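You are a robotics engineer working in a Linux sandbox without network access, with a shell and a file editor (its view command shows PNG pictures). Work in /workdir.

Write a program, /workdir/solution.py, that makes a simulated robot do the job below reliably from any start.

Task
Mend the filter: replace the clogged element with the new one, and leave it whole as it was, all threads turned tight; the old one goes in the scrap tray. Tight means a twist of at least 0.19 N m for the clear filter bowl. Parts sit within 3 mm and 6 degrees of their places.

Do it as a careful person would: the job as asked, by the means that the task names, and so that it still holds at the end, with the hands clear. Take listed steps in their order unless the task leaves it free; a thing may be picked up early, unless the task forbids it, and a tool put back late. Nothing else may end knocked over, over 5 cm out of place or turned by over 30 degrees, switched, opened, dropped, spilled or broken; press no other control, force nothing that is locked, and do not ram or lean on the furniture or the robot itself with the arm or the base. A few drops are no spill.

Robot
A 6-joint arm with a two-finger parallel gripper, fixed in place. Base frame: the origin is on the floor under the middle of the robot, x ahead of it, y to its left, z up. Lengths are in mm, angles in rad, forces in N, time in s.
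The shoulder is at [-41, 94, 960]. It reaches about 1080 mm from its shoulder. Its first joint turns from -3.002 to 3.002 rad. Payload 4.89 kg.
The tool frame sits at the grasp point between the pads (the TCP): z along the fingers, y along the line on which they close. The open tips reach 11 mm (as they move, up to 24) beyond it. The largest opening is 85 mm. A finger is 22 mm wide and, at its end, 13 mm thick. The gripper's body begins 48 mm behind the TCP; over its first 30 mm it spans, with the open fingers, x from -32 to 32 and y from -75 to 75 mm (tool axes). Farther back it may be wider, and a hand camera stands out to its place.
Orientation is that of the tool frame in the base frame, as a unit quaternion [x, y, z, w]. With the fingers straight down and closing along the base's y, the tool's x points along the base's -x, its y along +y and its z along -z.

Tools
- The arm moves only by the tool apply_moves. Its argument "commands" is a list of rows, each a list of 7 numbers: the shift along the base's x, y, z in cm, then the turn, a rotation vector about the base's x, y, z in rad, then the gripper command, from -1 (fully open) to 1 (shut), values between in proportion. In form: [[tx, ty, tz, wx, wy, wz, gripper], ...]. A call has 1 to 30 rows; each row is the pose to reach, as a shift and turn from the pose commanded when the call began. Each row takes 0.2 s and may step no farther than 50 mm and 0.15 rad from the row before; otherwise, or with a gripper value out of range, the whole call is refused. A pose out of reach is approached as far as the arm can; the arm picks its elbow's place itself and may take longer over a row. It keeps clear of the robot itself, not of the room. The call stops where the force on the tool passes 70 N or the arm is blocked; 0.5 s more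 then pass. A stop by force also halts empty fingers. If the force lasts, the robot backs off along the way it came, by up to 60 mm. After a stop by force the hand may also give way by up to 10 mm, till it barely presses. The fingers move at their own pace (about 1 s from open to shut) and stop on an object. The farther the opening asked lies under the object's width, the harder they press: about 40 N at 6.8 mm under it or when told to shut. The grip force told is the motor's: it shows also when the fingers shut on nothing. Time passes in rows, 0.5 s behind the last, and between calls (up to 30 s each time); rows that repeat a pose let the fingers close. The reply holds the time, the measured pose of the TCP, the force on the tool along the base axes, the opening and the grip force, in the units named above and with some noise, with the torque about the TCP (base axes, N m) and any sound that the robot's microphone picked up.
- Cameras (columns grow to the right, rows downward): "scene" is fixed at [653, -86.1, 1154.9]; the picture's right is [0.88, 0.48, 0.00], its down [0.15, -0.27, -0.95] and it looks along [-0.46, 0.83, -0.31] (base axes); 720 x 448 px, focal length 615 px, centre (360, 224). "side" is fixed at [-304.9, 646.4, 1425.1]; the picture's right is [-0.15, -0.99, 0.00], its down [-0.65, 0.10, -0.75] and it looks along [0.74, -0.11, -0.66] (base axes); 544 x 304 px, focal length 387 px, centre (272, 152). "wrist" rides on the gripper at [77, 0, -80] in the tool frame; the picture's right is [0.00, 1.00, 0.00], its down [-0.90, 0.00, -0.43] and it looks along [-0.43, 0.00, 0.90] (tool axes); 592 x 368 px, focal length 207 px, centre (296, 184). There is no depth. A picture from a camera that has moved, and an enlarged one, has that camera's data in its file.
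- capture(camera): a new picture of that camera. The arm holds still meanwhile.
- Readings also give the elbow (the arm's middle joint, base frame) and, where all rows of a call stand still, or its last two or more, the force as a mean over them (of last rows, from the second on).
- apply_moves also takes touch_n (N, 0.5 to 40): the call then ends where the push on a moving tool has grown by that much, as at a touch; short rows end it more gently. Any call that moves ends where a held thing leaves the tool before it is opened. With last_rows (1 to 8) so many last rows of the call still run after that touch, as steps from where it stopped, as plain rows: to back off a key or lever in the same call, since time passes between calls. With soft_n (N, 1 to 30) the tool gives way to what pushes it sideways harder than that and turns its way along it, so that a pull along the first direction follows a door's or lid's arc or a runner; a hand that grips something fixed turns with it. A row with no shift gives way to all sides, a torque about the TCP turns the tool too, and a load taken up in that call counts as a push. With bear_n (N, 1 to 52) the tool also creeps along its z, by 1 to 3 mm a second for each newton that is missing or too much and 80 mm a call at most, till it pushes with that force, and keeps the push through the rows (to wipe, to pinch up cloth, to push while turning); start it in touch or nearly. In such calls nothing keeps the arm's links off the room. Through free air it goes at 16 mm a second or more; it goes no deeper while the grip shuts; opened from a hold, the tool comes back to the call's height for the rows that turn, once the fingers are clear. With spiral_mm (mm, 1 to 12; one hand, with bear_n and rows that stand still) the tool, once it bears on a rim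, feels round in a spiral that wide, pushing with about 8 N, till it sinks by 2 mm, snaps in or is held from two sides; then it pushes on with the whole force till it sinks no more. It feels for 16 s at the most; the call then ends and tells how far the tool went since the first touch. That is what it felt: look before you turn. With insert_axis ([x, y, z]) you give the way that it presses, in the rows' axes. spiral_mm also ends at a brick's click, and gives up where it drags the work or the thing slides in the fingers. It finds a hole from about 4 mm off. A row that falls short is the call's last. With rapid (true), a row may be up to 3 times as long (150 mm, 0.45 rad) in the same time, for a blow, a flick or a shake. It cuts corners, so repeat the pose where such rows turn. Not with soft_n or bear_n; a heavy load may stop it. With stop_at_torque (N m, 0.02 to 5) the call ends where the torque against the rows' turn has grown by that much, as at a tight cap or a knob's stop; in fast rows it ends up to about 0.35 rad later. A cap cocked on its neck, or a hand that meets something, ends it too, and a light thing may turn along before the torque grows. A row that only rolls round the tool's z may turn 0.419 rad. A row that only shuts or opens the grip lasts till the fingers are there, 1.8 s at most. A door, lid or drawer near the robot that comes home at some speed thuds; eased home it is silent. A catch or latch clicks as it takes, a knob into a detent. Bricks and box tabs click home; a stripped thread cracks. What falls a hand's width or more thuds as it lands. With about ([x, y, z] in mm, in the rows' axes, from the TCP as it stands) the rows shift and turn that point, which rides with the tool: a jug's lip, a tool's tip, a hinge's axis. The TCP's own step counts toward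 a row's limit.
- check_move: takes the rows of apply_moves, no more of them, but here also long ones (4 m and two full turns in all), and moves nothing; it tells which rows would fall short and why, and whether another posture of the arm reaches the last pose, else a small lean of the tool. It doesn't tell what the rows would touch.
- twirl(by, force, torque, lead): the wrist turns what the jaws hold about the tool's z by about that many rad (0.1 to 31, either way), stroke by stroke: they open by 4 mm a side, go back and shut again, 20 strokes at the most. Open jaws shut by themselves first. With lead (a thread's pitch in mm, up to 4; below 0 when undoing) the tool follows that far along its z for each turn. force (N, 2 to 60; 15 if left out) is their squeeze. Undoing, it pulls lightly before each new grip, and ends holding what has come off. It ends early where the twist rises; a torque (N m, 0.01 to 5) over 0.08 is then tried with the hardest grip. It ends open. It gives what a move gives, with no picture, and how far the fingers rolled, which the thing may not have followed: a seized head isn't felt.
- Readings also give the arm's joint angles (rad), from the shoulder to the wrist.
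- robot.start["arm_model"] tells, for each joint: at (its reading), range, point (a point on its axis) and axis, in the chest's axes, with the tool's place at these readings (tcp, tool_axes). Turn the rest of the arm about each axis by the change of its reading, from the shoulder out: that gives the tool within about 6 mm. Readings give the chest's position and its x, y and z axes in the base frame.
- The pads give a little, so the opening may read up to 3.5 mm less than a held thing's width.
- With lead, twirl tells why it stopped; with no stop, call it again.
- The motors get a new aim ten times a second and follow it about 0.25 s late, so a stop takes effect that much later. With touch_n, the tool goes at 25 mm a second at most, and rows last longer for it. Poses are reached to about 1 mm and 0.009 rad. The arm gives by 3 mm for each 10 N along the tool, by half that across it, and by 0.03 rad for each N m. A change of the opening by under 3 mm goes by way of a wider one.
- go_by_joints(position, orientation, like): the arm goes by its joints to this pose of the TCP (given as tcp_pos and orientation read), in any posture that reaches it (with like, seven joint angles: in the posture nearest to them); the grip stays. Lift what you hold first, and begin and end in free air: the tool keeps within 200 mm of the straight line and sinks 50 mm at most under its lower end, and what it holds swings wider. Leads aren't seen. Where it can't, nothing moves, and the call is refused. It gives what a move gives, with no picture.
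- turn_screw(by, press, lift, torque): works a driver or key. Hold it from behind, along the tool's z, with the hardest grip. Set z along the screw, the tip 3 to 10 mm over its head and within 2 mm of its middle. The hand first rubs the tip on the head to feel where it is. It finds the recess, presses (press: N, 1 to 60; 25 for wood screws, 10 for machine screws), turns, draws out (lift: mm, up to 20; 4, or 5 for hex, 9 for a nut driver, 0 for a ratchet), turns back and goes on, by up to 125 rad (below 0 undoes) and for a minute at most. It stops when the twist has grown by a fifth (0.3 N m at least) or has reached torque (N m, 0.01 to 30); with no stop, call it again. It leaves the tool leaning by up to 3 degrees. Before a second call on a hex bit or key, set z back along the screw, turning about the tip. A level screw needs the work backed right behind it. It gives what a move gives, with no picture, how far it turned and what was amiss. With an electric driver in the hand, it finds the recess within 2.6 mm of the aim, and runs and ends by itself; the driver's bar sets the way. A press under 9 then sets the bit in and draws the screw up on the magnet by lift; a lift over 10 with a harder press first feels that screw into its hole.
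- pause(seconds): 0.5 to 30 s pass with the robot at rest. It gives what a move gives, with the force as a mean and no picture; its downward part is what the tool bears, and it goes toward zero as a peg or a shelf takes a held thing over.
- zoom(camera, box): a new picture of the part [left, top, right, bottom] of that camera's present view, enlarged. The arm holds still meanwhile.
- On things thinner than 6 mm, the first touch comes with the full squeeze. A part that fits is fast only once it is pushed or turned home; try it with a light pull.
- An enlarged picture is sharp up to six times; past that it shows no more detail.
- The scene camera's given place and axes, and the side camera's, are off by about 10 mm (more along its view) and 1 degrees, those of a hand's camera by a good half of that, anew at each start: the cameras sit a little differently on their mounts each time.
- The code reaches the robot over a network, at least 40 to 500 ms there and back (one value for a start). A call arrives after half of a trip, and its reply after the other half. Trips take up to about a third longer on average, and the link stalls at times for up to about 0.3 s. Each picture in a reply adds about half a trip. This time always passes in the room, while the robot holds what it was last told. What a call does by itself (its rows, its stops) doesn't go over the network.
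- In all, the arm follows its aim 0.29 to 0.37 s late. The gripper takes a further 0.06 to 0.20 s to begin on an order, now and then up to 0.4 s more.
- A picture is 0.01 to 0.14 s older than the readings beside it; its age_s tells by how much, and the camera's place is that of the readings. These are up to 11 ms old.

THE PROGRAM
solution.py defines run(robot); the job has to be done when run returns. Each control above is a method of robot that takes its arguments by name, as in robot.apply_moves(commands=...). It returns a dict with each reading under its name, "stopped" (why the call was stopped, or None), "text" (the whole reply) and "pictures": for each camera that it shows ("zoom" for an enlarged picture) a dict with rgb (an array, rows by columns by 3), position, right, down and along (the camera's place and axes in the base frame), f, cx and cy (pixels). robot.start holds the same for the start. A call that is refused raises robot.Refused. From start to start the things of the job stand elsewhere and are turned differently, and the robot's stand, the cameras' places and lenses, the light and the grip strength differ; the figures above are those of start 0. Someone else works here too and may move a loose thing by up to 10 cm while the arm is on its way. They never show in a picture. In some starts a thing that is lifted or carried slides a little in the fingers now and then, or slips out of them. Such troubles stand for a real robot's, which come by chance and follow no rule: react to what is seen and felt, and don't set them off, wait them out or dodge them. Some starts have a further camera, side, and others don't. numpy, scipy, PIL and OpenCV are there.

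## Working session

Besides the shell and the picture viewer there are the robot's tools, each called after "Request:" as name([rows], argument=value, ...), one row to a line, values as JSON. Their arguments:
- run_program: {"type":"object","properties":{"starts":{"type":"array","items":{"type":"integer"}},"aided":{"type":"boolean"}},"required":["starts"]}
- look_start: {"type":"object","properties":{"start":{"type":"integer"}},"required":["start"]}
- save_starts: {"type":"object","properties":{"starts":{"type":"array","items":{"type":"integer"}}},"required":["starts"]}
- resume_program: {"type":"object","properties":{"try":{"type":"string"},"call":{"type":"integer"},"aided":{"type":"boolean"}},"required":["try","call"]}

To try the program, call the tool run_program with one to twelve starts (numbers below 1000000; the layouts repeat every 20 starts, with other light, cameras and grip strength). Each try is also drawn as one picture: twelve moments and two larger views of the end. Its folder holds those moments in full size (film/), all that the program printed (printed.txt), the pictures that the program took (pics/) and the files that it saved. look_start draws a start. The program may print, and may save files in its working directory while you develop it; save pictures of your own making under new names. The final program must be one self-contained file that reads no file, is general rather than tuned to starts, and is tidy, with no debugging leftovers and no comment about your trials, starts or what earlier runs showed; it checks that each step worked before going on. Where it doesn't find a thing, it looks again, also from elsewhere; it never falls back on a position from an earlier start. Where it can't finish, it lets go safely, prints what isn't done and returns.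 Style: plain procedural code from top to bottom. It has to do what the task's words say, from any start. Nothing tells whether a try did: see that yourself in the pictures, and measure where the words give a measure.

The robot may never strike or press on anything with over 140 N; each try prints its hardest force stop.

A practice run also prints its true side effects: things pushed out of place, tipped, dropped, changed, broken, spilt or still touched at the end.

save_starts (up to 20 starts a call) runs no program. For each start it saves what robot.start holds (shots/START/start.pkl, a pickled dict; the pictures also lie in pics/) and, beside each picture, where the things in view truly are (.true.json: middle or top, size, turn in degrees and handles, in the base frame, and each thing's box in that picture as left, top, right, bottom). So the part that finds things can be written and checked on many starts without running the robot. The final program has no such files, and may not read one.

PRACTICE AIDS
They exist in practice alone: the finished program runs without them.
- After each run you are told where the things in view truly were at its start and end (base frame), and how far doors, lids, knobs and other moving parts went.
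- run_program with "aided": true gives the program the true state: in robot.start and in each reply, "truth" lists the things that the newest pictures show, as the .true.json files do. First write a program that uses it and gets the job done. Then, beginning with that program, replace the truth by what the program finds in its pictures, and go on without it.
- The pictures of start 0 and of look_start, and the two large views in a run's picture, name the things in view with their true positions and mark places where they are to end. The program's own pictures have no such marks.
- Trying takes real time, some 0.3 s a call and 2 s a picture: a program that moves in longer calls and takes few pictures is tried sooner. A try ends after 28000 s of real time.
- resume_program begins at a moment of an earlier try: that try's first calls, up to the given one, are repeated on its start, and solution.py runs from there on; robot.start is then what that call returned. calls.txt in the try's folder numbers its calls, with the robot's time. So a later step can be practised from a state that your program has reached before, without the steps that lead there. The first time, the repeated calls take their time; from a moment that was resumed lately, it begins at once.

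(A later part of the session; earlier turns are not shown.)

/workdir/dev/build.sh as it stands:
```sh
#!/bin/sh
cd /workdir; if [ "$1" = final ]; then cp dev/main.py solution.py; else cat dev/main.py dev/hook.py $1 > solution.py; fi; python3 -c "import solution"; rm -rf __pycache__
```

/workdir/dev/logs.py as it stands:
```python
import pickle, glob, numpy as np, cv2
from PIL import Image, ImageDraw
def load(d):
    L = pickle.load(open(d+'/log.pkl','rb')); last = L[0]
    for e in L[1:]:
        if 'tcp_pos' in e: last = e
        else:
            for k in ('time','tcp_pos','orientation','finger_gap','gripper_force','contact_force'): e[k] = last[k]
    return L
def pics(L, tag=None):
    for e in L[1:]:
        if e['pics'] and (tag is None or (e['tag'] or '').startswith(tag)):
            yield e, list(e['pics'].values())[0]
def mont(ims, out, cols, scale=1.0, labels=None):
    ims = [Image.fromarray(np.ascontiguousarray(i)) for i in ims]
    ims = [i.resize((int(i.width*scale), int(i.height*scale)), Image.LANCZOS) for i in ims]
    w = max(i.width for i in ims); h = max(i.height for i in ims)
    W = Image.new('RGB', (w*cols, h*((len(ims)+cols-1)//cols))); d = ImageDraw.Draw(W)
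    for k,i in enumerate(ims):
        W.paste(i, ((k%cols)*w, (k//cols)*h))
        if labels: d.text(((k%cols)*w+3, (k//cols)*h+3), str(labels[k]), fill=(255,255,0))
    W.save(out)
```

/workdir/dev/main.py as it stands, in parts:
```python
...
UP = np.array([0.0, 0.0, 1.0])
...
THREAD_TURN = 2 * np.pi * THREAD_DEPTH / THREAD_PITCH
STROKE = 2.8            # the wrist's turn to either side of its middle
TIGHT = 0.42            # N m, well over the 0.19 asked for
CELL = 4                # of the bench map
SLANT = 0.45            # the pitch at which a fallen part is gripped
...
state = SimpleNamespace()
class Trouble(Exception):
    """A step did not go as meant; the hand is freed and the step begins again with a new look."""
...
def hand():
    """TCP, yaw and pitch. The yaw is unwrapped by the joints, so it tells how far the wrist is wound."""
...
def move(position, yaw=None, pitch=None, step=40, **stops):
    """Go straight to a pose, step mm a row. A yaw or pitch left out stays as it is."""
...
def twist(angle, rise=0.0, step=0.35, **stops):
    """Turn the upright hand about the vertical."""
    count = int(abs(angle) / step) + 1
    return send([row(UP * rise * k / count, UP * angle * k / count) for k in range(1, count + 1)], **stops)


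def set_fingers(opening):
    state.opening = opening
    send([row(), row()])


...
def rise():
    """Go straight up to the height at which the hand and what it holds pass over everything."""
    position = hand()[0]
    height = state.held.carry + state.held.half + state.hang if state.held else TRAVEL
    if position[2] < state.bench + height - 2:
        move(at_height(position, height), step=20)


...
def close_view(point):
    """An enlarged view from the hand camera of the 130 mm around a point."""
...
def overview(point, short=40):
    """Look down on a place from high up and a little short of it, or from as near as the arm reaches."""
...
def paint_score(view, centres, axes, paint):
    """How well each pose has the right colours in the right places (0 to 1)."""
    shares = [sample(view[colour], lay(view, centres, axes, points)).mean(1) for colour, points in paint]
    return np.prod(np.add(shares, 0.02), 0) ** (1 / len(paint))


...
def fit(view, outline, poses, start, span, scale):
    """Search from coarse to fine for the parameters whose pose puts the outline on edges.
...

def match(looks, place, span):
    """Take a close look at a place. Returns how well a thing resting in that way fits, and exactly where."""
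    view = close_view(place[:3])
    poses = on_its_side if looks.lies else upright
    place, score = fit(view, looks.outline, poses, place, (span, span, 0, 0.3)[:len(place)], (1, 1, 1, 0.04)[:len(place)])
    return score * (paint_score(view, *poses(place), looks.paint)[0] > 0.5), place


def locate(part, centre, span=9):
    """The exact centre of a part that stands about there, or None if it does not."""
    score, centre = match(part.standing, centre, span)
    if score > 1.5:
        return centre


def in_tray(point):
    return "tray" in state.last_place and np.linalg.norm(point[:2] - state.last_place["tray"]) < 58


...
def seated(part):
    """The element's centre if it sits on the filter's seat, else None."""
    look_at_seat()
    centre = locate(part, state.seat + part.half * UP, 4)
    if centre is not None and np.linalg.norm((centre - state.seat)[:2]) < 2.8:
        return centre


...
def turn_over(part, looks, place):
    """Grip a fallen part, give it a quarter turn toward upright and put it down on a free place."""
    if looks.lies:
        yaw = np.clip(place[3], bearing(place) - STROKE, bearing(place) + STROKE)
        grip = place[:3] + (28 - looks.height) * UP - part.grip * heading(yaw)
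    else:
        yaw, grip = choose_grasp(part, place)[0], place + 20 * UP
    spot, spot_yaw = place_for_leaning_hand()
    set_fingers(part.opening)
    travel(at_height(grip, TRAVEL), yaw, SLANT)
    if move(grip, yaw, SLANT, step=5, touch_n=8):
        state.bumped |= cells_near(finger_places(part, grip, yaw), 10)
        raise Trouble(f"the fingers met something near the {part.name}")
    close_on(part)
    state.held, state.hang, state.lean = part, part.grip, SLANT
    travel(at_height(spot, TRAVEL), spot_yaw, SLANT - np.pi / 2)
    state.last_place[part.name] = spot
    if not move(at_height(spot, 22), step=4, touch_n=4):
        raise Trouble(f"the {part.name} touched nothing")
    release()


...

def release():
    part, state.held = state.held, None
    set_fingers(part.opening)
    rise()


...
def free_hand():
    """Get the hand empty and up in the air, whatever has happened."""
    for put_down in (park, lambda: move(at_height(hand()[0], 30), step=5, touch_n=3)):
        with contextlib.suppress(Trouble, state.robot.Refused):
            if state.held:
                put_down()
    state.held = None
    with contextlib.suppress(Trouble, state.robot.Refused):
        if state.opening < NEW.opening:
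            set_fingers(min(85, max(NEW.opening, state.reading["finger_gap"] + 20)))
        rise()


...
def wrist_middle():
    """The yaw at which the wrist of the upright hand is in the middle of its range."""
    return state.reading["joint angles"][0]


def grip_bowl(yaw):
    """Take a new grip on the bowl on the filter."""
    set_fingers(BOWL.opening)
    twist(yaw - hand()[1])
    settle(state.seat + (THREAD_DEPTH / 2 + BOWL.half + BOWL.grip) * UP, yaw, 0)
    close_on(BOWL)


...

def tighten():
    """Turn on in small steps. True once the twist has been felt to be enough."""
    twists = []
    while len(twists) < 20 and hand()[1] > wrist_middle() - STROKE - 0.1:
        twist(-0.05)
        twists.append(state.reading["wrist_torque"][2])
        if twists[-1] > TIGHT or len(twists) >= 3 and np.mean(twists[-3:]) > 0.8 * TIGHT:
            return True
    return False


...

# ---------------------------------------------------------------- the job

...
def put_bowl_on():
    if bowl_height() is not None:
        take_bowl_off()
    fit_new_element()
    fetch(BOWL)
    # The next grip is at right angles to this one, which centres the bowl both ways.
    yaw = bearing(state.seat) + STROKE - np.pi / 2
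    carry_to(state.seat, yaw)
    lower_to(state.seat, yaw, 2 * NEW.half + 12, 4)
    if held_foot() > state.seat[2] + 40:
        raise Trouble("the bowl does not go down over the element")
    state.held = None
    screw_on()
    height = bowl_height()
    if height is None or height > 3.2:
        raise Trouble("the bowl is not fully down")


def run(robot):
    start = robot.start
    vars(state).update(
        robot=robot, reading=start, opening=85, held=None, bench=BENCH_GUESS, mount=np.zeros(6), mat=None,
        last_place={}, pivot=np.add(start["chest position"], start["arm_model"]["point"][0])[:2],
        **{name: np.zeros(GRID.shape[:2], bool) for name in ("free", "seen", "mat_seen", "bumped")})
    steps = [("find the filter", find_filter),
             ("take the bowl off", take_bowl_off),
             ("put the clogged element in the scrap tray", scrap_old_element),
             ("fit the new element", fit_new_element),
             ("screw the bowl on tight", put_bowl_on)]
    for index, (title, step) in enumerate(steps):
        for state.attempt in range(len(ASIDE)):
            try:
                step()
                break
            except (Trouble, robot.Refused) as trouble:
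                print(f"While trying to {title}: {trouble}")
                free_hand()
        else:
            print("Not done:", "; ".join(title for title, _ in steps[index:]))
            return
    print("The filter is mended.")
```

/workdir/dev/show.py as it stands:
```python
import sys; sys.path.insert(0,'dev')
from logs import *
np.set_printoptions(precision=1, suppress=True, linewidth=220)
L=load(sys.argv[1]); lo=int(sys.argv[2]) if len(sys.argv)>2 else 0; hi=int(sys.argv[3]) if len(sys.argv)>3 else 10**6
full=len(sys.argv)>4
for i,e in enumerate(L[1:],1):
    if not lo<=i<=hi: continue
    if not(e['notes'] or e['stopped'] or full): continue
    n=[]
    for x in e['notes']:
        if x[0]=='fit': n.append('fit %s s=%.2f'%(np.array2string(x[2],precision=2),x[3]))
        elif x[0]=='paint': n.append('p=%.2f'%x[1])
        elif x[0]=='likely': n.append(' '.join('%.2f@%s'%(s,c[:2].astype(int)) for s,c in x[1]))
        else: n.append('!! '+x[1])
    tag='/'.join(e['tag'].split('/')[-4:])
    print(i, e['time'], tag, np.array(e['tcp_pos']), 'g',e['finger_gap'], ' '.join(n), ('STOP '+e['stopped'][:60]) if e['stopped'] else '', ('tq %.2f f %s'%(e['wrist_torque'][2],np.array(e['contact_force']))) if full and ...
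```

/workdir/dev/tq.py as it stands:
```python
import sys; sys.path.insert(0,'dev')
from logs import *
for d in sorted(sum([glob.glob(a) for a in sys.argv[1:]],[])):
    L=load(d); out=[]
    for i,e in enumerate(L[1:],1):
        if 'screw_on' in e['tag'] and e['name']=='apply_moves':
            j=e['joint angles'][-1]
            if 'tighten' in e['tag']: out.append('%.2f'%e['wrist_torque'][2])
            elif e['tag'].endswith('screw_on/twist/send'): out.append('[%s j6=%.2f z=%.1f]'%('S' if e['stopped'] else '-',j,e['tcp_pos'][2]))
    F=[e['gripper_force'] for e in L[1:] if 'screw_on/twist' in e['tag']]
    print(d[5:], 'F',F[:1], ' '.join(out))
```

```bash
cd /workdir && cat > dev/margins.py <<'E'
import sys; sys.path.insert(0,'dev')
from logs import *
from collections import defaultdict
T=defaultdict(list); Fa=defaultdict(list); looks=defaultdict(list)
for d in sorted(sum([glob.glob(a) for a in sys.argv[1:]],[])):
    L=load(d); n=defaultdict(int)
    for i,e in enumerate(L[1:],1):
        tg=e['tag'].split('/'); notes=e['notes']
        if tg[-1]=='wide_view': n[tg[0]+('/search' if 'search' in tg else '/tray' if 'find_tray' in tg else '')]+=1
        if not notes or notes[0][0]!='fit': continue
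        _,st,b,s=notes[0]; p=[x[1] for x in notes if x[0]=='paint']; p=p[0] if p else 1
        if 'check_hold' in tg: T[(tg[0],'hold',tg[-3])].append((s,p,d[5:],i)); continue
        if 'bowl_height' in tg:
            on=[t for t in e['truth'] if 'bowl' in t['name'] and np.linalg.norm(np.array(t['centre'])[:2]-b[:2])<4]
            (T if on else Fa)[(tg[0],'height')].append((s,b[2]-on[0]['centre'][2] if on else 0,d[5:],i)); continue
        if 'measure_filter' in tg: T[('measure',)].append((s,p,d[5:],i)); continue
        want={'take_bowl_off':'bowl','scrap_old_element':'clogged','fit_new_element':'new','put_bowl_on':'new' if 'fit_new_element' in tg else 'bowl'}[tg[0]]
        ok=[t for t in e['truth'] if want in t['name'] and np.linalg.norm(np.array(t['centre'])-b[:3])<4.5]
        key=(want,[k for k in ('search','pick','seated','locate') if k in tg][0],len(b))
        (T if ok else Fa)[key].append((s,p,d[5:],i))
    for k,v in n.items(): looks[k].append(v)
for k in sorted(T):
    v=sorted(T[k]); f=sorted([x for x in Fa.get(k,[]) if x[1]>0.5 or 'height' in k],reverse=True)
    print(k,len(v),'true',[(round(float(x[0]),2),x[2][-4:],x[3]) for x in v[:3]],'p %.2f..%.2f'%(min(x[1] for x in v),max(x[1] for x in v)),'| false',len(Fa.get(k,[])),[(round(float(x[0]),2),round(float(x[1]),2),x[2],x[3]) for x in f[:3]])
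for k in Fa:
    if k not in T: print(k,'only false',sorted([(round(float(x[0]),2),round(float(x[1]),2),x[2],x[3]) for x in Fa[k]],reverse=True)[:3])
for k,v in looks.items(): print(k,v)
E
python3 dev/margins.py 'runs/018_*' 'runs/019_*'
```

```text
('bowl', 'pick', 3) 79 true [(2.03, 'rt16', 244), (2.06, 'rt28', 154), (2.06, 'art0', 179)] p 0.73..0.97 | false 1 []
('bowl', 'search', 3) 30 true [(2.64, 'rt32', 141), (2.71, 'art6', 160), (2.72, 'rt28', 144)] p 0.87..0.96 | false 43 [(1.85, 0.87, '018_start16', 171), (1.3, 0.55, '018_start8', 217), (1.28, 0.52, '018_start16', 233)]
('bowl', 'search', 4) 6 true [(1.65, 'rt11', 61), (1.83, 'rt16', 205), (1.9, 'art8', 198)] p 0.77..0.89 | false 39 [(1.8, 0.93, '018_start11', 70), (1.77, 0.85, '018_start8', 185), (1.6, 0.84, '018_start8', 197)]
('clogged', 'locate', 3) 22 true [(3.73, 'art6', 91), (3.74, 'rt36', 93), (3.77, 'rt32', 86)] p 0.92..0.97 | false 0 []
('clogged', 'pick', 3) 103 true [(2.74, 'rt13', 135), (2.75, 'rt30', 75), (2.8, 'rt13', 137)] p 0.94..0.96 | false 1 []
('clogged', 'search', 3) 16 true [(2.94, 'art0', 98), (2.98, 'rt12', 94), (3.06, 'art4', 133)] p 0.89..0.96 | false 7 [(0.48, 0.68, '018_start15', 105), (0.45, 0.63, '018_start15', 99)]
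('clogged', 'search', 4) 8 true [(3.16, 'rt15', 163), (3.17, 'rt15', 131), (3.32, 'rt15', 137)] p 0.77..0.89 | false 26 [(0.7, 0.59, '018_start4', 99)]
('clogged', 'seated', 3) 24 true [(2.71, 'rt36', 69), (2.82, 'rt12', 66), (2.82, 'rt32', 64)] p 0.93..0.96 | false 15 []
('fit_new_element', 'hold', 'carry_to') 22 true [(2.72, 'rt30', 123), (2.73, 'rt34', 120), (2.73, 'art6', 141)] p 1.00..1.00 | false 0 []
('fit_new_element', 'hold', 'fit_new_element') 34 true [(2.71, 'rt30', 131), (2.71, 'rt23', 121), (2.71, 'art6', 145)] p 1.00..1.00 | false 0 []
('fit_new_element', 'hold', 'lift') 25 true [(2.93, 'rt30', 121), (2.96, 'rt14', 117), (2.97, 'art5', 118)] p 1.00..1.00 | false 0 []
('measure',) 144 true [(1.9, 'rt12', 9), (1.9, 'art6', 9), (1.93, 'rt28', 9)] p 1.00..1.00 | false 0 []
('new', 'pick', 3) 78 true [(2.87, 'art6', 129), (3.03, 'art6', 131), (3.1, 'rt32', 109)] p 0.90..0.97 | false 3 []
('new', 'search', 3) 53 true [(2.18, 'rt30', 101), (2.45, 'art6', 98), (2.77, 'rt26', 97)] p 0.94..0.97 | false 121 [(3.76, 0.52, '019_start35', 102), (3.7, 0.67, '018_start15', 217), (1.15, 0.72, '018_start11', 179)]
('new', 'search', 4) 3 true [(3.67, 'rt14', 134), (3.75, 'rt11', 214), (3.83, 'rt14', 143)] p 0.96..0.97 | false 21 [(1.87, 0.53, '018_start11', 216), (1.78, 0.53, '018_start14', 165), (1.68, 0.55, '018_start14', 181)]
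('new', 'seated', 3) 48 true [(3.0, 'rt36', 136), (3.01, 'rt36', 142), (3.13, 'art0', 161)] p 0.96..0.97 | false 25 [(1.36, 0.98, '019_start35', 97), (1.32, 0.95, '019_start26', 93), (1.32, 0.98, '019_start30', 97)]
('put_bowl_on', 'height') 22 true [(2.35, 'rt28', 188), (2.43, 'rt32', 185), (2.43, 'rt29', 195)] p -4.26..1.23 | false 26 [(0.86, 0.0, '019_start35', 138), (0.84, 0.0, '018_start16', 135), (0.82, 0.0, '018_start13', 202)]
('put_bowl_on', 'hold', 'carry_to') 22 true [(2.21, 'rt28', 160), (2.49, 'art0', 215), (2.59, 'art6', 175)] p 1.00..1.00 | false 0 []
('put_bowl_on', 'hold', 'lift') 24 true [(2.42, 'art6', 172), (2.44, 'rt28', 158), (2.52, 'rt24', 168)] p 1.00..1.00 | false 0 []
('scrap_old_element', 'hold', 'carry_to') 22 true [(2.4, 'rt20', 85), (2.72, 'rt36', 84), (2.89, 'rt16', 85)] p 1.00..1.00 | false 0 []
('scrap_old_element', 'hold', 'lift') 28 true [(2.31, 'art4', 81), (2.37, 'rt16', 83), (2.39, 'rt36', 82)] p 1.00..1.00 | false 0 []
('scrap_old_element', 'hold', 'set_down') 22 true [(2.74, 'rt20', 90), (2.79, 'rt36', 90), (2.86, 'art5', 87)] p 1.00..1.00 | false 0 []
('take_bowl_off', 'height') 26 true [(2.34, 'rt13', 55), (2.36, 'rt13', 25), (2.4, 'rt15', 24)] p -3.49..1.69 | false 1 [(0.74, 0.0, '018_start11', 57)]
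('take_bowl_off', 'hold', 'carry_to') 24 true [(2.42, 'rt28', 49), (2.44, 'rt23', 47), (2.52, 'rt32', 48)] p 1.00..1.00 | false 0 []
('take_bowl_off', 'hold', 'lift') 26 true [(2.58, 'rt11', 130), (2.74, 'rt28', 47), (2.84, 'rt13', 113)] p 1.00..1.00 | false 0 []
('take_bowl_off', 'hold', 'set_down') 24 true [(1.96, 'art6', 55), (1.96, 'rt15', 58), (1.98, 'art0', 57)] p 1.00..1.00 | false 0 []
find_filter [1, 1, 1, 1, 1, 1, 1, 1, 1, 1, 1, 1, 1, 1, 1, 1, 1, 1, 1, 1, 1, 1, 1, 1]
take_bowl_off [2, 2, 3, 2, 4, 2, 2, 2, 2, 2, 2, 2, 2, 2, 2, 2, 2, 2, 2, 2, 2, 2, 2, 2]
scrap_old_element/tray [3, 7, 2, 7, 2, 2, 5, 2, 3, 2, 2, 2, 3, 3, 3, 3, 3, 3, 3, 3, 3, 3, 3, 3]
scrap_old_element/search [1, 6, 5, 7, 5]
scrap_old_element [1, 1, 1, 1, 1, 1, 1, 1, 1, 1, 1, 1, 1, 1, 1, 1, 1, 1, 1, 1, 1, 1]
fit_new_element/search [2, 4, 3, 8, 2, 2, 2, 2, 4, 2, 4, 2, 2, 3, 2, 2, 2, 2, 2, 2, 2, 2]
put_bowl_on/search [2, 1, 1, 1, 1, 6, 1, 1, 1, 5, 1, 1, 1, 1, 1, 1, 1, 1, 1, 1, 1, 1]
take_bowl_off/search [5]
```

```bash
cd /workdir && python3 dev/show.py runs/019_start35 97 118 | cut -c1-200; python3 - <<'E'
import sys; sys.path.insert(0,'dev')
from logs import *
ims=[];lab=[]
for d,i in (('019_start35',100),('019_start35',102),('018_start15',217),('019_start35',97),('018_start11',216),('018_start11',70)):
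    L=load('runs/'+d); ims.append(list(L[i]['pics'].values())[0]['rgb']); lab.append((d,i))
mont(ims,'/tmp/a.png',3,0.8,lab)
E
```

```text
97 151.8 seated/locate/match/close_view [539.8 584.7 888.5] g 72.7 fit [534.02 578.65 799.04] s=1.36 p=0.98  
100 154.1 fetch/search/overview/wide_view [ 510.5  553.8 1019.7] g 72.7 0.97@[460 648] 0.83@[496 488] 0.77@[368 588]  
101 154.1 fetch/search/match/close_view [ 510.5  553.8 1019.7] g 72.7 fit [459.65 649.3  767.04] s=3.84 p=0.97  
102 154.1 fetch/search/match/close_view [ 510.5  553.8 1019.7] g 72.7 fit [494.2  488.35 771.04] s=3.76 p=0.52  
103 154.1 fetch/search/match/close_view [ 510.5  553.8 1019.7] g 72.7 fit [373.85 589.   767.04] s=1.10 p=0.75  
106 157.5 fetch/search/overview/wide_view [ 441.   614.3 1023.1] g 72.7 0.97@[460 648] 0.79@[520 608] 0.76@[872 496]  
107 157.5 fetch/search/match/close_view [ 441.   614.3 1023.1] g 72.7 fit [459.5  649.3  767.04] s=3.57 p=0.97  
108 157.5 fetch/search/match/close_view [ 441.   614.3 1023.1] g 72.7 fit [529.   595.4  767.04] s=0.56 p=0.98  
109 157.5 fetch/search/match/close_view [ 441.   614.3 1023.1] g 72.7 fit [884.35 508.7  767.04] s=0.26 p=0.96  
113 164.1 pick/locate/match/close_view [459.3 651.8 885.4] g 52.9 fit [459.15 649.45 767.04] s=3.31 p=0.96  
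115 167.9 pick/locate/match/close_view [458.2 646.5 822.9] g 52.9 fit [459.3  649.3  767.04] s=3.51 p=0.96  
117 170.9 pick/locate/match/close_view [458.9 649.5 778.7] g 52.9 fit [459.45 649.15 767.04] s=3.34 p=0.96  
```

View /tmp/a.png

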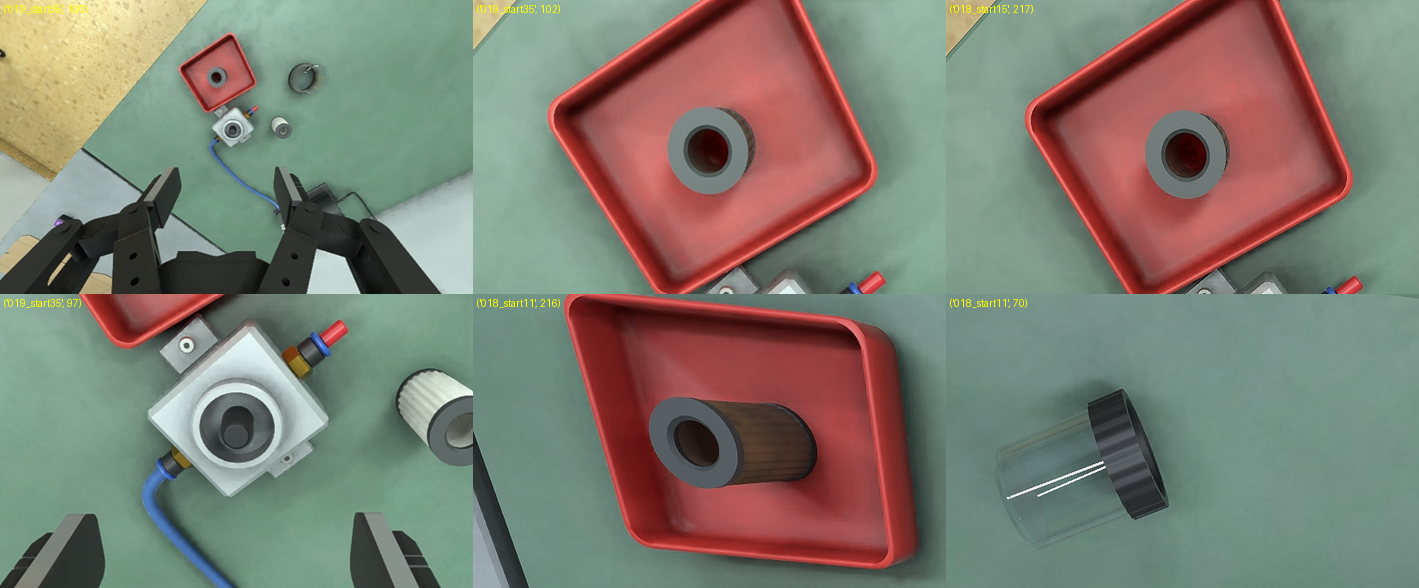

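```bash
cd /workdir && python3 - <<'E'
import sys; sys.path.insert(0,'dev')
from logs import *
v=[];w=[]
for d in sorted(glob.glob('runs/019_*')+glob.glob('runs/018_*')):
    L=load(d)
    for e in L[1:]:
        if e['tag'].endswith('screw_on/twist/send'): (w if e['stopped'] else v).append(e['wrist_torque'][2])
print(np.round(sorted(v),2)); print(np.round(sorted(w),2))
E
python3 dev/tq.py 'runs/019_*'
python3 - <<'E'
s=open('/workdir/dev/main.py').read()
def rep(a,b,n=1):
    global s
    assert s.count(a)==n,(s.count(a),a)
    s=s.replace(a,b)
def between(a,b,new):
    global s
    i=s.index(a); j=s.index(b,i); s=s[:i]+new+s[j:]
rep('''TIGHT = 0.42            # N m, well over the 0.19 asked for
''','''SNUG, TIGHT = 0.15, 0.3     # N m; tight is well over the 0.19 asked for
''')
between("def match(looks","def in_tray",'''def match(looks, place, span):
    """Take a close look at a place. Returns how well a thing resting in that way fits, and exactly where."""
    view = close_view(place[:3])
    poses = on_its_side if looks.lies else upright
    spans, scales = (span, span, 0, 0.3)[:len(place)], (1, 1, 1, 0.04)[:len(place)]
    place, edges = fit(view, looks.outline, poses, place, spans, scales)
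    colours = paint_score(view, *poses(place), looks.paint)[0]
    return edges * np.interp(colours, (0.5, 0.75), (0, 1)), place


def locate(part, centre, span=9, least=1.5):
    """The exact centre of a part that stands about there, or None if it does not."""
    score, centre = match(part.standing, centre, span)
    if score > least:
        return centre


''')
rep("locate(part, state.seat + part.half * UP, 4)","locate(part, state.seat + part.half * UP, span=4, least=1.9)")
between("def tighten","# ---------------------------------------------------------------- the job",'''def twist_felt():
    return state.reading["wrist_torque"][2]


def tighten():
    """Turn on in small steps. True once the twist is enough: over three readings, or clearly in one."""
    felt = []
    while len(felt) < 20 and hand()[1] > wrist_middle() - STROKE - 0.1:
        twist(-0.05)
        felt.append(twist_felt())
        if felt[-1] > 1.4 * TIGHT or len(felt) >= 3 and np.mean(felt[-3:]) > TIGHT:
            return True
    return False


def screw_on():
    """Turn the bowl, which rests on its thread, all the way down and make it tight."""
    turned, snug = 0, False
    for _ in range(8):
        yaw = wrist_middle() + STROKE
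        grip_bowl(yaw)
        if not snug:
            snug = twist(-2 * STROKE, step=0.2, bear_n=5, stop_at_torque=SNUG) or twist_felt() > SNUG
            turned += yaw - hand()[1]
        if snug:
            if turned < 0.7 * THREAD_TURN:
                raise Trouble("the bowl binds before it is down")
            if tighten():
                return
            snug = twist_felt() > SNUG
    raise Trouble("the bowl does not get tight")


''')
rep('''    state.held = None
    screw_on()
''','''    let_go()
    move(hand()[0], pitch=0)
    screw_on()
''')
rep('''def release():
    part, state.held = state.held, None
    set_fingers(part.opening)
    rise()
''','''def let_go():
    part, state.held = state.held, None
    set_fingers(part.opening)
''')
s=s.replace("    release()\n","    let_go()\n    rise()\n")
rep('''        raise Trouble("the bowl is not fully down")
''','''        raise Trouble("the bowl is not fully down")


def draw_back():
    overview(state.seat, 120)
''')
rep('''             ("screw the bowl on tight", put_bowl_on)]''','''             ("screw the bowl on tight", put_bowl_on),
             ("draw the hand back", draw_back)]''')
open('/workdir/dev/main.py','w').write(s)
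E
dev/build.sh; sed -n 1,215p dev/main.py
```

```text
[0.   0.   0.01 0.01 0.02 0.02 0.02 0.02 0.02 0.02 0.02 0.02 0.03 0.03
 0.03 0.03 0.03 0.03 0.03 0.03 0.04 0.04 0.04 0.04 0.04 0.04 0.04 0.04
 0.04 0.04 0.04 0.04 0.05 0.05 0.05 0.05 0.05 0.06 0.06 0.06 0.06 0.07
 0.07 0.08]
[-0.28 -0.26 -0.25 -0.25 -0.25 -0.24 -0.23 -0.23 -0.23 -0.23 -0.23 -0.23
 -0.23 -0.23 -0.22 -0.22 -0.22 -0.21 -0.21 -0.2  -0.19 -0.19]
019_start20 F [35.1] [- j6=2.80 z=814.0] [- j6=2.80 z=813.1] [S j6=1.47 z=813.6] 0.23 0.31 0.33 0.32 0.32 0.69
019_start21 F [35.9] [- j6=2.80 z=813.5] [- j6=2.80 z=813.8] [S j6=1.49 z=813.0] 0.30 0.29 0.32 0.37 0.36
019_start23 F [36.3] [- j6=2.79 z=813.8] [- j6=2.80 z=814.4] [S j6=1.46 z=814.8] 0.28 0.28 0.34 0.37 0.37
019_start24 F [37.0] [- j6=2.80 z=812.7] [- j6=2.80 z=813.5] [S j6=1.50 z=813.2] 0.25 0.31 0.31 0.34 0.33 1.07
019_start26 F [27.5] [- j6=2.81 z=814.7] [- j6=2.80 z=814.6] [S j6=1.48 z=814.6] 0.23 0.29 0.32 0.31 0.32 0.65
019_start28 F [39.3] [- j6=2.79 z=812.7] [- j6=2.80 z=811.9] [S j6=1.52 z=812.7] 0.31 0.33 0.34 0.31 0.50
019_start29 F [28.4] [- j6=2.80 z=814.5] [- j6=2.80 z=813.6] [S j6=1.47 z=814.3] 0.25 0.24 0.32 0.36 0.36
019_start30 F [28.1] [- j6=2.79 z=813.9] [- j6=2.80 z=812.8] [S j6=1.50 z=814.1] 0.30 0.34 0.35 0.36
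019_start32 F [23.0] [- j6=2.80 z=814.1] [- j6=2.80 z=813.2] [S j6=1.48 z=813.6] 0.23 0.29 0.34 0.36 0.35
019_start34 F [36.4] [- j6=2.79 z=814.1] [- j6=2.80 z=813.9] [S j6=1.49 z=814.8] 0.24 0.28 0.36 0.37
019_start35 F [44.1] [- j6=2.79 z=815.3] [- j6=2.80 z=813.8] [S j6=1.48 z=814.1] 0.26 0.31 0.37 0.38
019_start36 F [35.7] [- j6=2.80 z=814.1] [- j6=2.79 z=814.4] [S j6=1.48 z=814.8] 0.24 0.32 0.32 0.34 0.30 0.76
"""Replace the clogged element of a bench vacuum filter with the new one.

Lengths are in mm, angles in rad. The parts are round, so a part's pose is its centre and its axis.
The hand's pose is the TCP, a yaw (the heading across which the fingers close) and a pitch (the
fingers' lean from straight down toward that heading).
"""
import contextlib
import itertools
from types import SimpleNamespace

import cv2
import numpy as np
from scipy.ndimage import map_coordinates
from scipy.optimize import least_squares
from scipy.spatial.transform import Rotation
from scipy.special import expit

UP = np.array([0.0, 0.0, 1.0])
BENCH_GUESS = 740       # only to start the search: the bench is measured once the filter is found
SEAT_HEIGHT = 32        # the filter's seat over the bench
TRAY_FLOOR, TRAY_RIM = 4, 30
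TRAVEL, OVERVIEW = 150, 280     # heights of the TCP over the bench
THREAD_PITCH, THREAD_DEPTH = 2.0, 5.0
THREAD_TURN = 2 * np.pi * THREAD_DEPTH / THREAD_PITCH
STROKE = 2.8            # the wrist's turn to either side of its middle
SNUG, TIGHT = 0.15, 0.3     # N m; tight is well over the 0.19 asked for
CELL = 4                # of the bench map
SLANT = 0.45            # the pitch at which a fallen part is gripped
ASIDE = (0, 0.6, -0.6, 0.3, -0.3, 0)    # each attempt at a step looks at things from another side

state = SimpleNamespace()


class Trouble(Exception):
    """A step did not go as meant; the hand is freed and the step begins again with a new look."""


# ---------------------------------------------------------------- what the parts look like
# Points are given about a part's centre: z along its axis, x toward the camera.

def arc(radius, height, middle=0, half=180, count=24):
    """Short strokes (pairs of points) along a circle; middle and half-width in degrees."""
    angles = np.radians(middle + half * (2 * (np.arange(count) + 0.5) / count - 1))
    return np.stack([np.c_[radius * np.cos(a), radius * np.sin(a), np.full(count, height)]
                     for a in (angles, angles + 0.01)], 1)


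def flanks(radius, heights):
    """Short strokes along both sides of a cylinder."""
    return np.array([[[0, y, h], [0, y, h + 0.1]] for y in (-radius, radius) for h in heights])


def dots(*arcs):
    return np.concatenate(arcs)[:, 0]


def stance(height, outline, paint, surround, turns=(0,)):
    """How a thing looks in one way of resting. One that lies has several turns: the headings to try."""
    return SimpleNamespace(height=height, outline=np.concatenate(outline), paint=paint, turns=turns,
                           surround=[("ground", points) for points in surround], lies=len(turns) > 1)


def element(name, colour):
    body = (colour, dots(*[arc(16, h, 0, 50, 4) for h in (-12, 0, 12)]))
    standing = stance(27, [arc(16.5, 27, 180, 100), arc(16.3, 23.3, 0, 70, 20), arc(9.6, 27, 0, 100, 12),
                           arc(8.2, 23.3, 180, 70, 12), arc(16.3, -23.3, 0, 65, 12), arc(16.3, -27, 0, 75, 12),
                           flanks(16.2, range(-24, 1, 6))],
                      [("grey", dots(arc(13, 27, count=12))), body],
                      [dots(arc(23, 27, 180, 100, 10), arc(23, -27, 0, 100, 10))])
    lying = stance(16.5, [arc(16.4, h, 0, 70, 10) for h in (-27, -23.3, 23.3, 27)] + [flanks(16.2, range(-24, 25, 4))],
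                   [body, (colour, dots(flanks(11, (-18, 18))))],
                   [dots(flanks(23, (-20, 0, 20))), dots(flanks(8, (-40, 40)))], np.radians(range(-90, 90, 15)))
    return SimpleNamespace(name=name, radius=16.5, half=27, width=33, opening=52, grip=12, carry=100,
                           standing=standing, fallen=[lying])


def ring(middle):
    """An upright bowl is known by its dark ring, whose middle is this far over the bowl's centre."""
    low, high = middle - 7.75, middle + 7.75
    return stance(32, [arc(27.5, low, 0, 75), arc(27.4, high, count=36), arc(22.4, high, 180, 105),
                       arc(22.5, low + 0.3, 180, 65)],
                  [("dark", dots(arc(27, middle, 0, 70, 10))), ("dark", dots(arc(23, middle + 2, 180, 70, 10)))],
                  [dots(arc(8, middle, count=6)), dots(arc(36, low, 0, 110, 12))])


OLD = element("clogged element", "brown")
NEW = element("new element", "grey")
LYING_BOWL = stance(26.5, [arc(27.5, -32, 0, 70), arc(27.5, -16.5, 0, 70), flanks(27.5, range(-30, -17, 2)),
                           flanks(25.3, range(-10, 30, 4)), arc(25, 31.5, 0, 70, 10)],
                    [("dark", dots(arc(27.5, -24, side, 35, 5))) for side in (-40, 40)],
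                    [dots(flanks(35, (-24, 0, 24))), dots(flanks(12, (-55, 12, 40)))], np.radians(range(-180, 180, 15)))
BOWL = SimpleNamespace(name="bowl", radius=28, half=32, width=51, opening=72, grip=9, carry=122,
                       standing=ring(-24.25), fallen=[ring(24.25), LYING_BOWL])
RING_FRONT = np.concatenate([arc(27.5, -32, 0, 75), arc(27.4, -16.5, 0, 110)])
FILTER = stance(SEAT_HEIGHT + 2 * OLD.half, [arc(16.5, 0, count=48), arc(9.6, 0), arc(8, -1.6)],
                [("grey", dots(arc(13, 0, count=8))),
                 ("brown", dots(*[arc(16, h, 0, 45, 3) for h in (-27, -19, -11)])),
                 ("dark", dots(arc(27, -46, 0, 60, 8))),
                 ("grey", dots(arc(32, -57, 0, 90, 8), arc(32, -75, 0, 60, 6))),
                 ("mat", dots(arc(70, -86, 0, 120, 12)))], [])     # about the middle of its element's cap
GRID = np.stack(np.meshgrid(*[np.arange(-1100.0, 1100, CELL)] * 2), -1)


# ---------------------------------------------------------------- the arm

def call(control, **arguments):
    reply = getattr(state.robot, control)(**arguments)
    if "tcp_pos" in reply:
        state.reading = reply
    return reply


def heading(yaw):
    return np.stack([np.cos(yaw), np.sin(yaw), np.zeros_like(yaw)], -1)


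def bearing(point):
    """The yaw that faces a point from the arm's first joint."""
    return np.arctan2(point[..., 1] - state.pivot[1], point[..., 0] - state.pivot[0])


def at_height(point, height):
    """The place at this height over the bench, above or below a point."""
    return np.array([point[0], point[1], state.bench + height])


def attitude(yaw, pitch):
    return Rotation.from_euler("ZY", [yaw, np.pi - pitch])


def tool_frame():
    return np.array(state.reading["tcp_pos"], float), Rotation.from_quat(state.reading["orientation"])


def hand():
    """TCP, yaw and pitch. The yaw is unwrapped by the joints, so it tells how far the wrist is wound."""
    position, rotation = tool_frame()
    across, along = rotation.apply([[0, 1, 0], [0, 0, 1]])
    joints = state.reading["joint angles"]
    yaw = np.arctan2(-across[0], across[1])
    yaw += 2 * np.pi * round((joints[0] - joints[-1] - yaw) / (2 * np.pi))
    return position, yaw, np.arctan2(along @ heading(yaw), -along[2])


def row(shift=(0, 0, 0), turn=(0, 0, 0)):
    return [float(value) for value in (*np.divide(shift, 10), *turn, 1 - 2 * state.opening / 85)]


def row_to(position, yaw, pitch):
    here, rotation = tool_frame()
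    return row(position - here, (attitude(yaw, pitch) * rotation.inv()).as_rotvec())


def send(rows, **stops):
    """Run the rows. Tells whether one of the stops asked for ended them; any other stop is trouble."""
    before = hand()[0]
    reply = call("apply_moves", commands=rows, **stops)
    if state.held and reply["finger_gap"] < state.held.width - 8:
        lost, state.held = state.held, None
        state.last_place[lost.name] = (before + hand()[0]) / 2
        raise Trouble(f"the {lost.name} left the fingers")
    if "out of reach" in reply["text"]:
        raise Trouble("a pose was out of reach")
    if reply["stopped"] and not stops:
        raise Trouble(f"the arm was stopped: {reply['stopped']}")
    return bool(reply["stopped"])


def move(position, yaw=None, pitch=None, step=40, **stops):
    """Go straight to a pose, step mm a row. A yaw or pitch left out stays as it is."""
    goal = np.r_[position, hand()[1] if yaw is None else yaw, hand()[2] if pitch is None else pitch]
    for _ in range(6):
        start = np.hstack(hand())
        way = goal - start
        count = int(np.ceil(max(1, np.linalg.norm(way[:3]) / step, np.abs(way[3:]).sum() / 0.14)))
        poses = [start + way * (k + 1) / count for k in range(min(count, 20))]
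        stopped = send([row_to(pose[:3], *pose[3:]) for pose in poses], **stops)
        if stopped or count <= 20:
            return stopped
    raise Trouble("the arm does not get to its goal")


def settle(position, yaw, pitch):
    """Go to a pose near by, and correct what is left over."""
    for _ in range(3):
        move(position, yaw, pitch, step=15)
        if np.linalg.norm(hand()[0] - position) < 0.8:
            return


def twist(angle, rise=0.0, step=0.35, **stops):
    """Turn the upright hand about the vertical."""
    count = int(abs(angle) / step) + 1
    return send([row(UP * rise * k / count, UP * angle * k / count) for k in range(1, count + 1)], **stops)


def set_fingers(opening):
    state.opening = opening
    send([row(), row()])


def reachable(positions, yaw, pitch):
    """Whether the arm can go through these poses, with some reach to spare."""
    rows = [row_to(hand()[0], (hand()[1] + yaw) / 2, 0)]
    rows += [row_to(position + 10 * heading(bearing(position)), yaw, pitch) for position in positions]
    return not call("check_move", commands=rows).get("would fall short")


def rise():
    """Go straight up to the height at which the hand and what it holds pass over everything."""
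    position = hand()[0]
    height = state.held.carry + state.held.half + state.hang if state.held else TRAVEL
    if position[2] < state.bench + height - 2:
        move(at_height(position, height), step=20)
```

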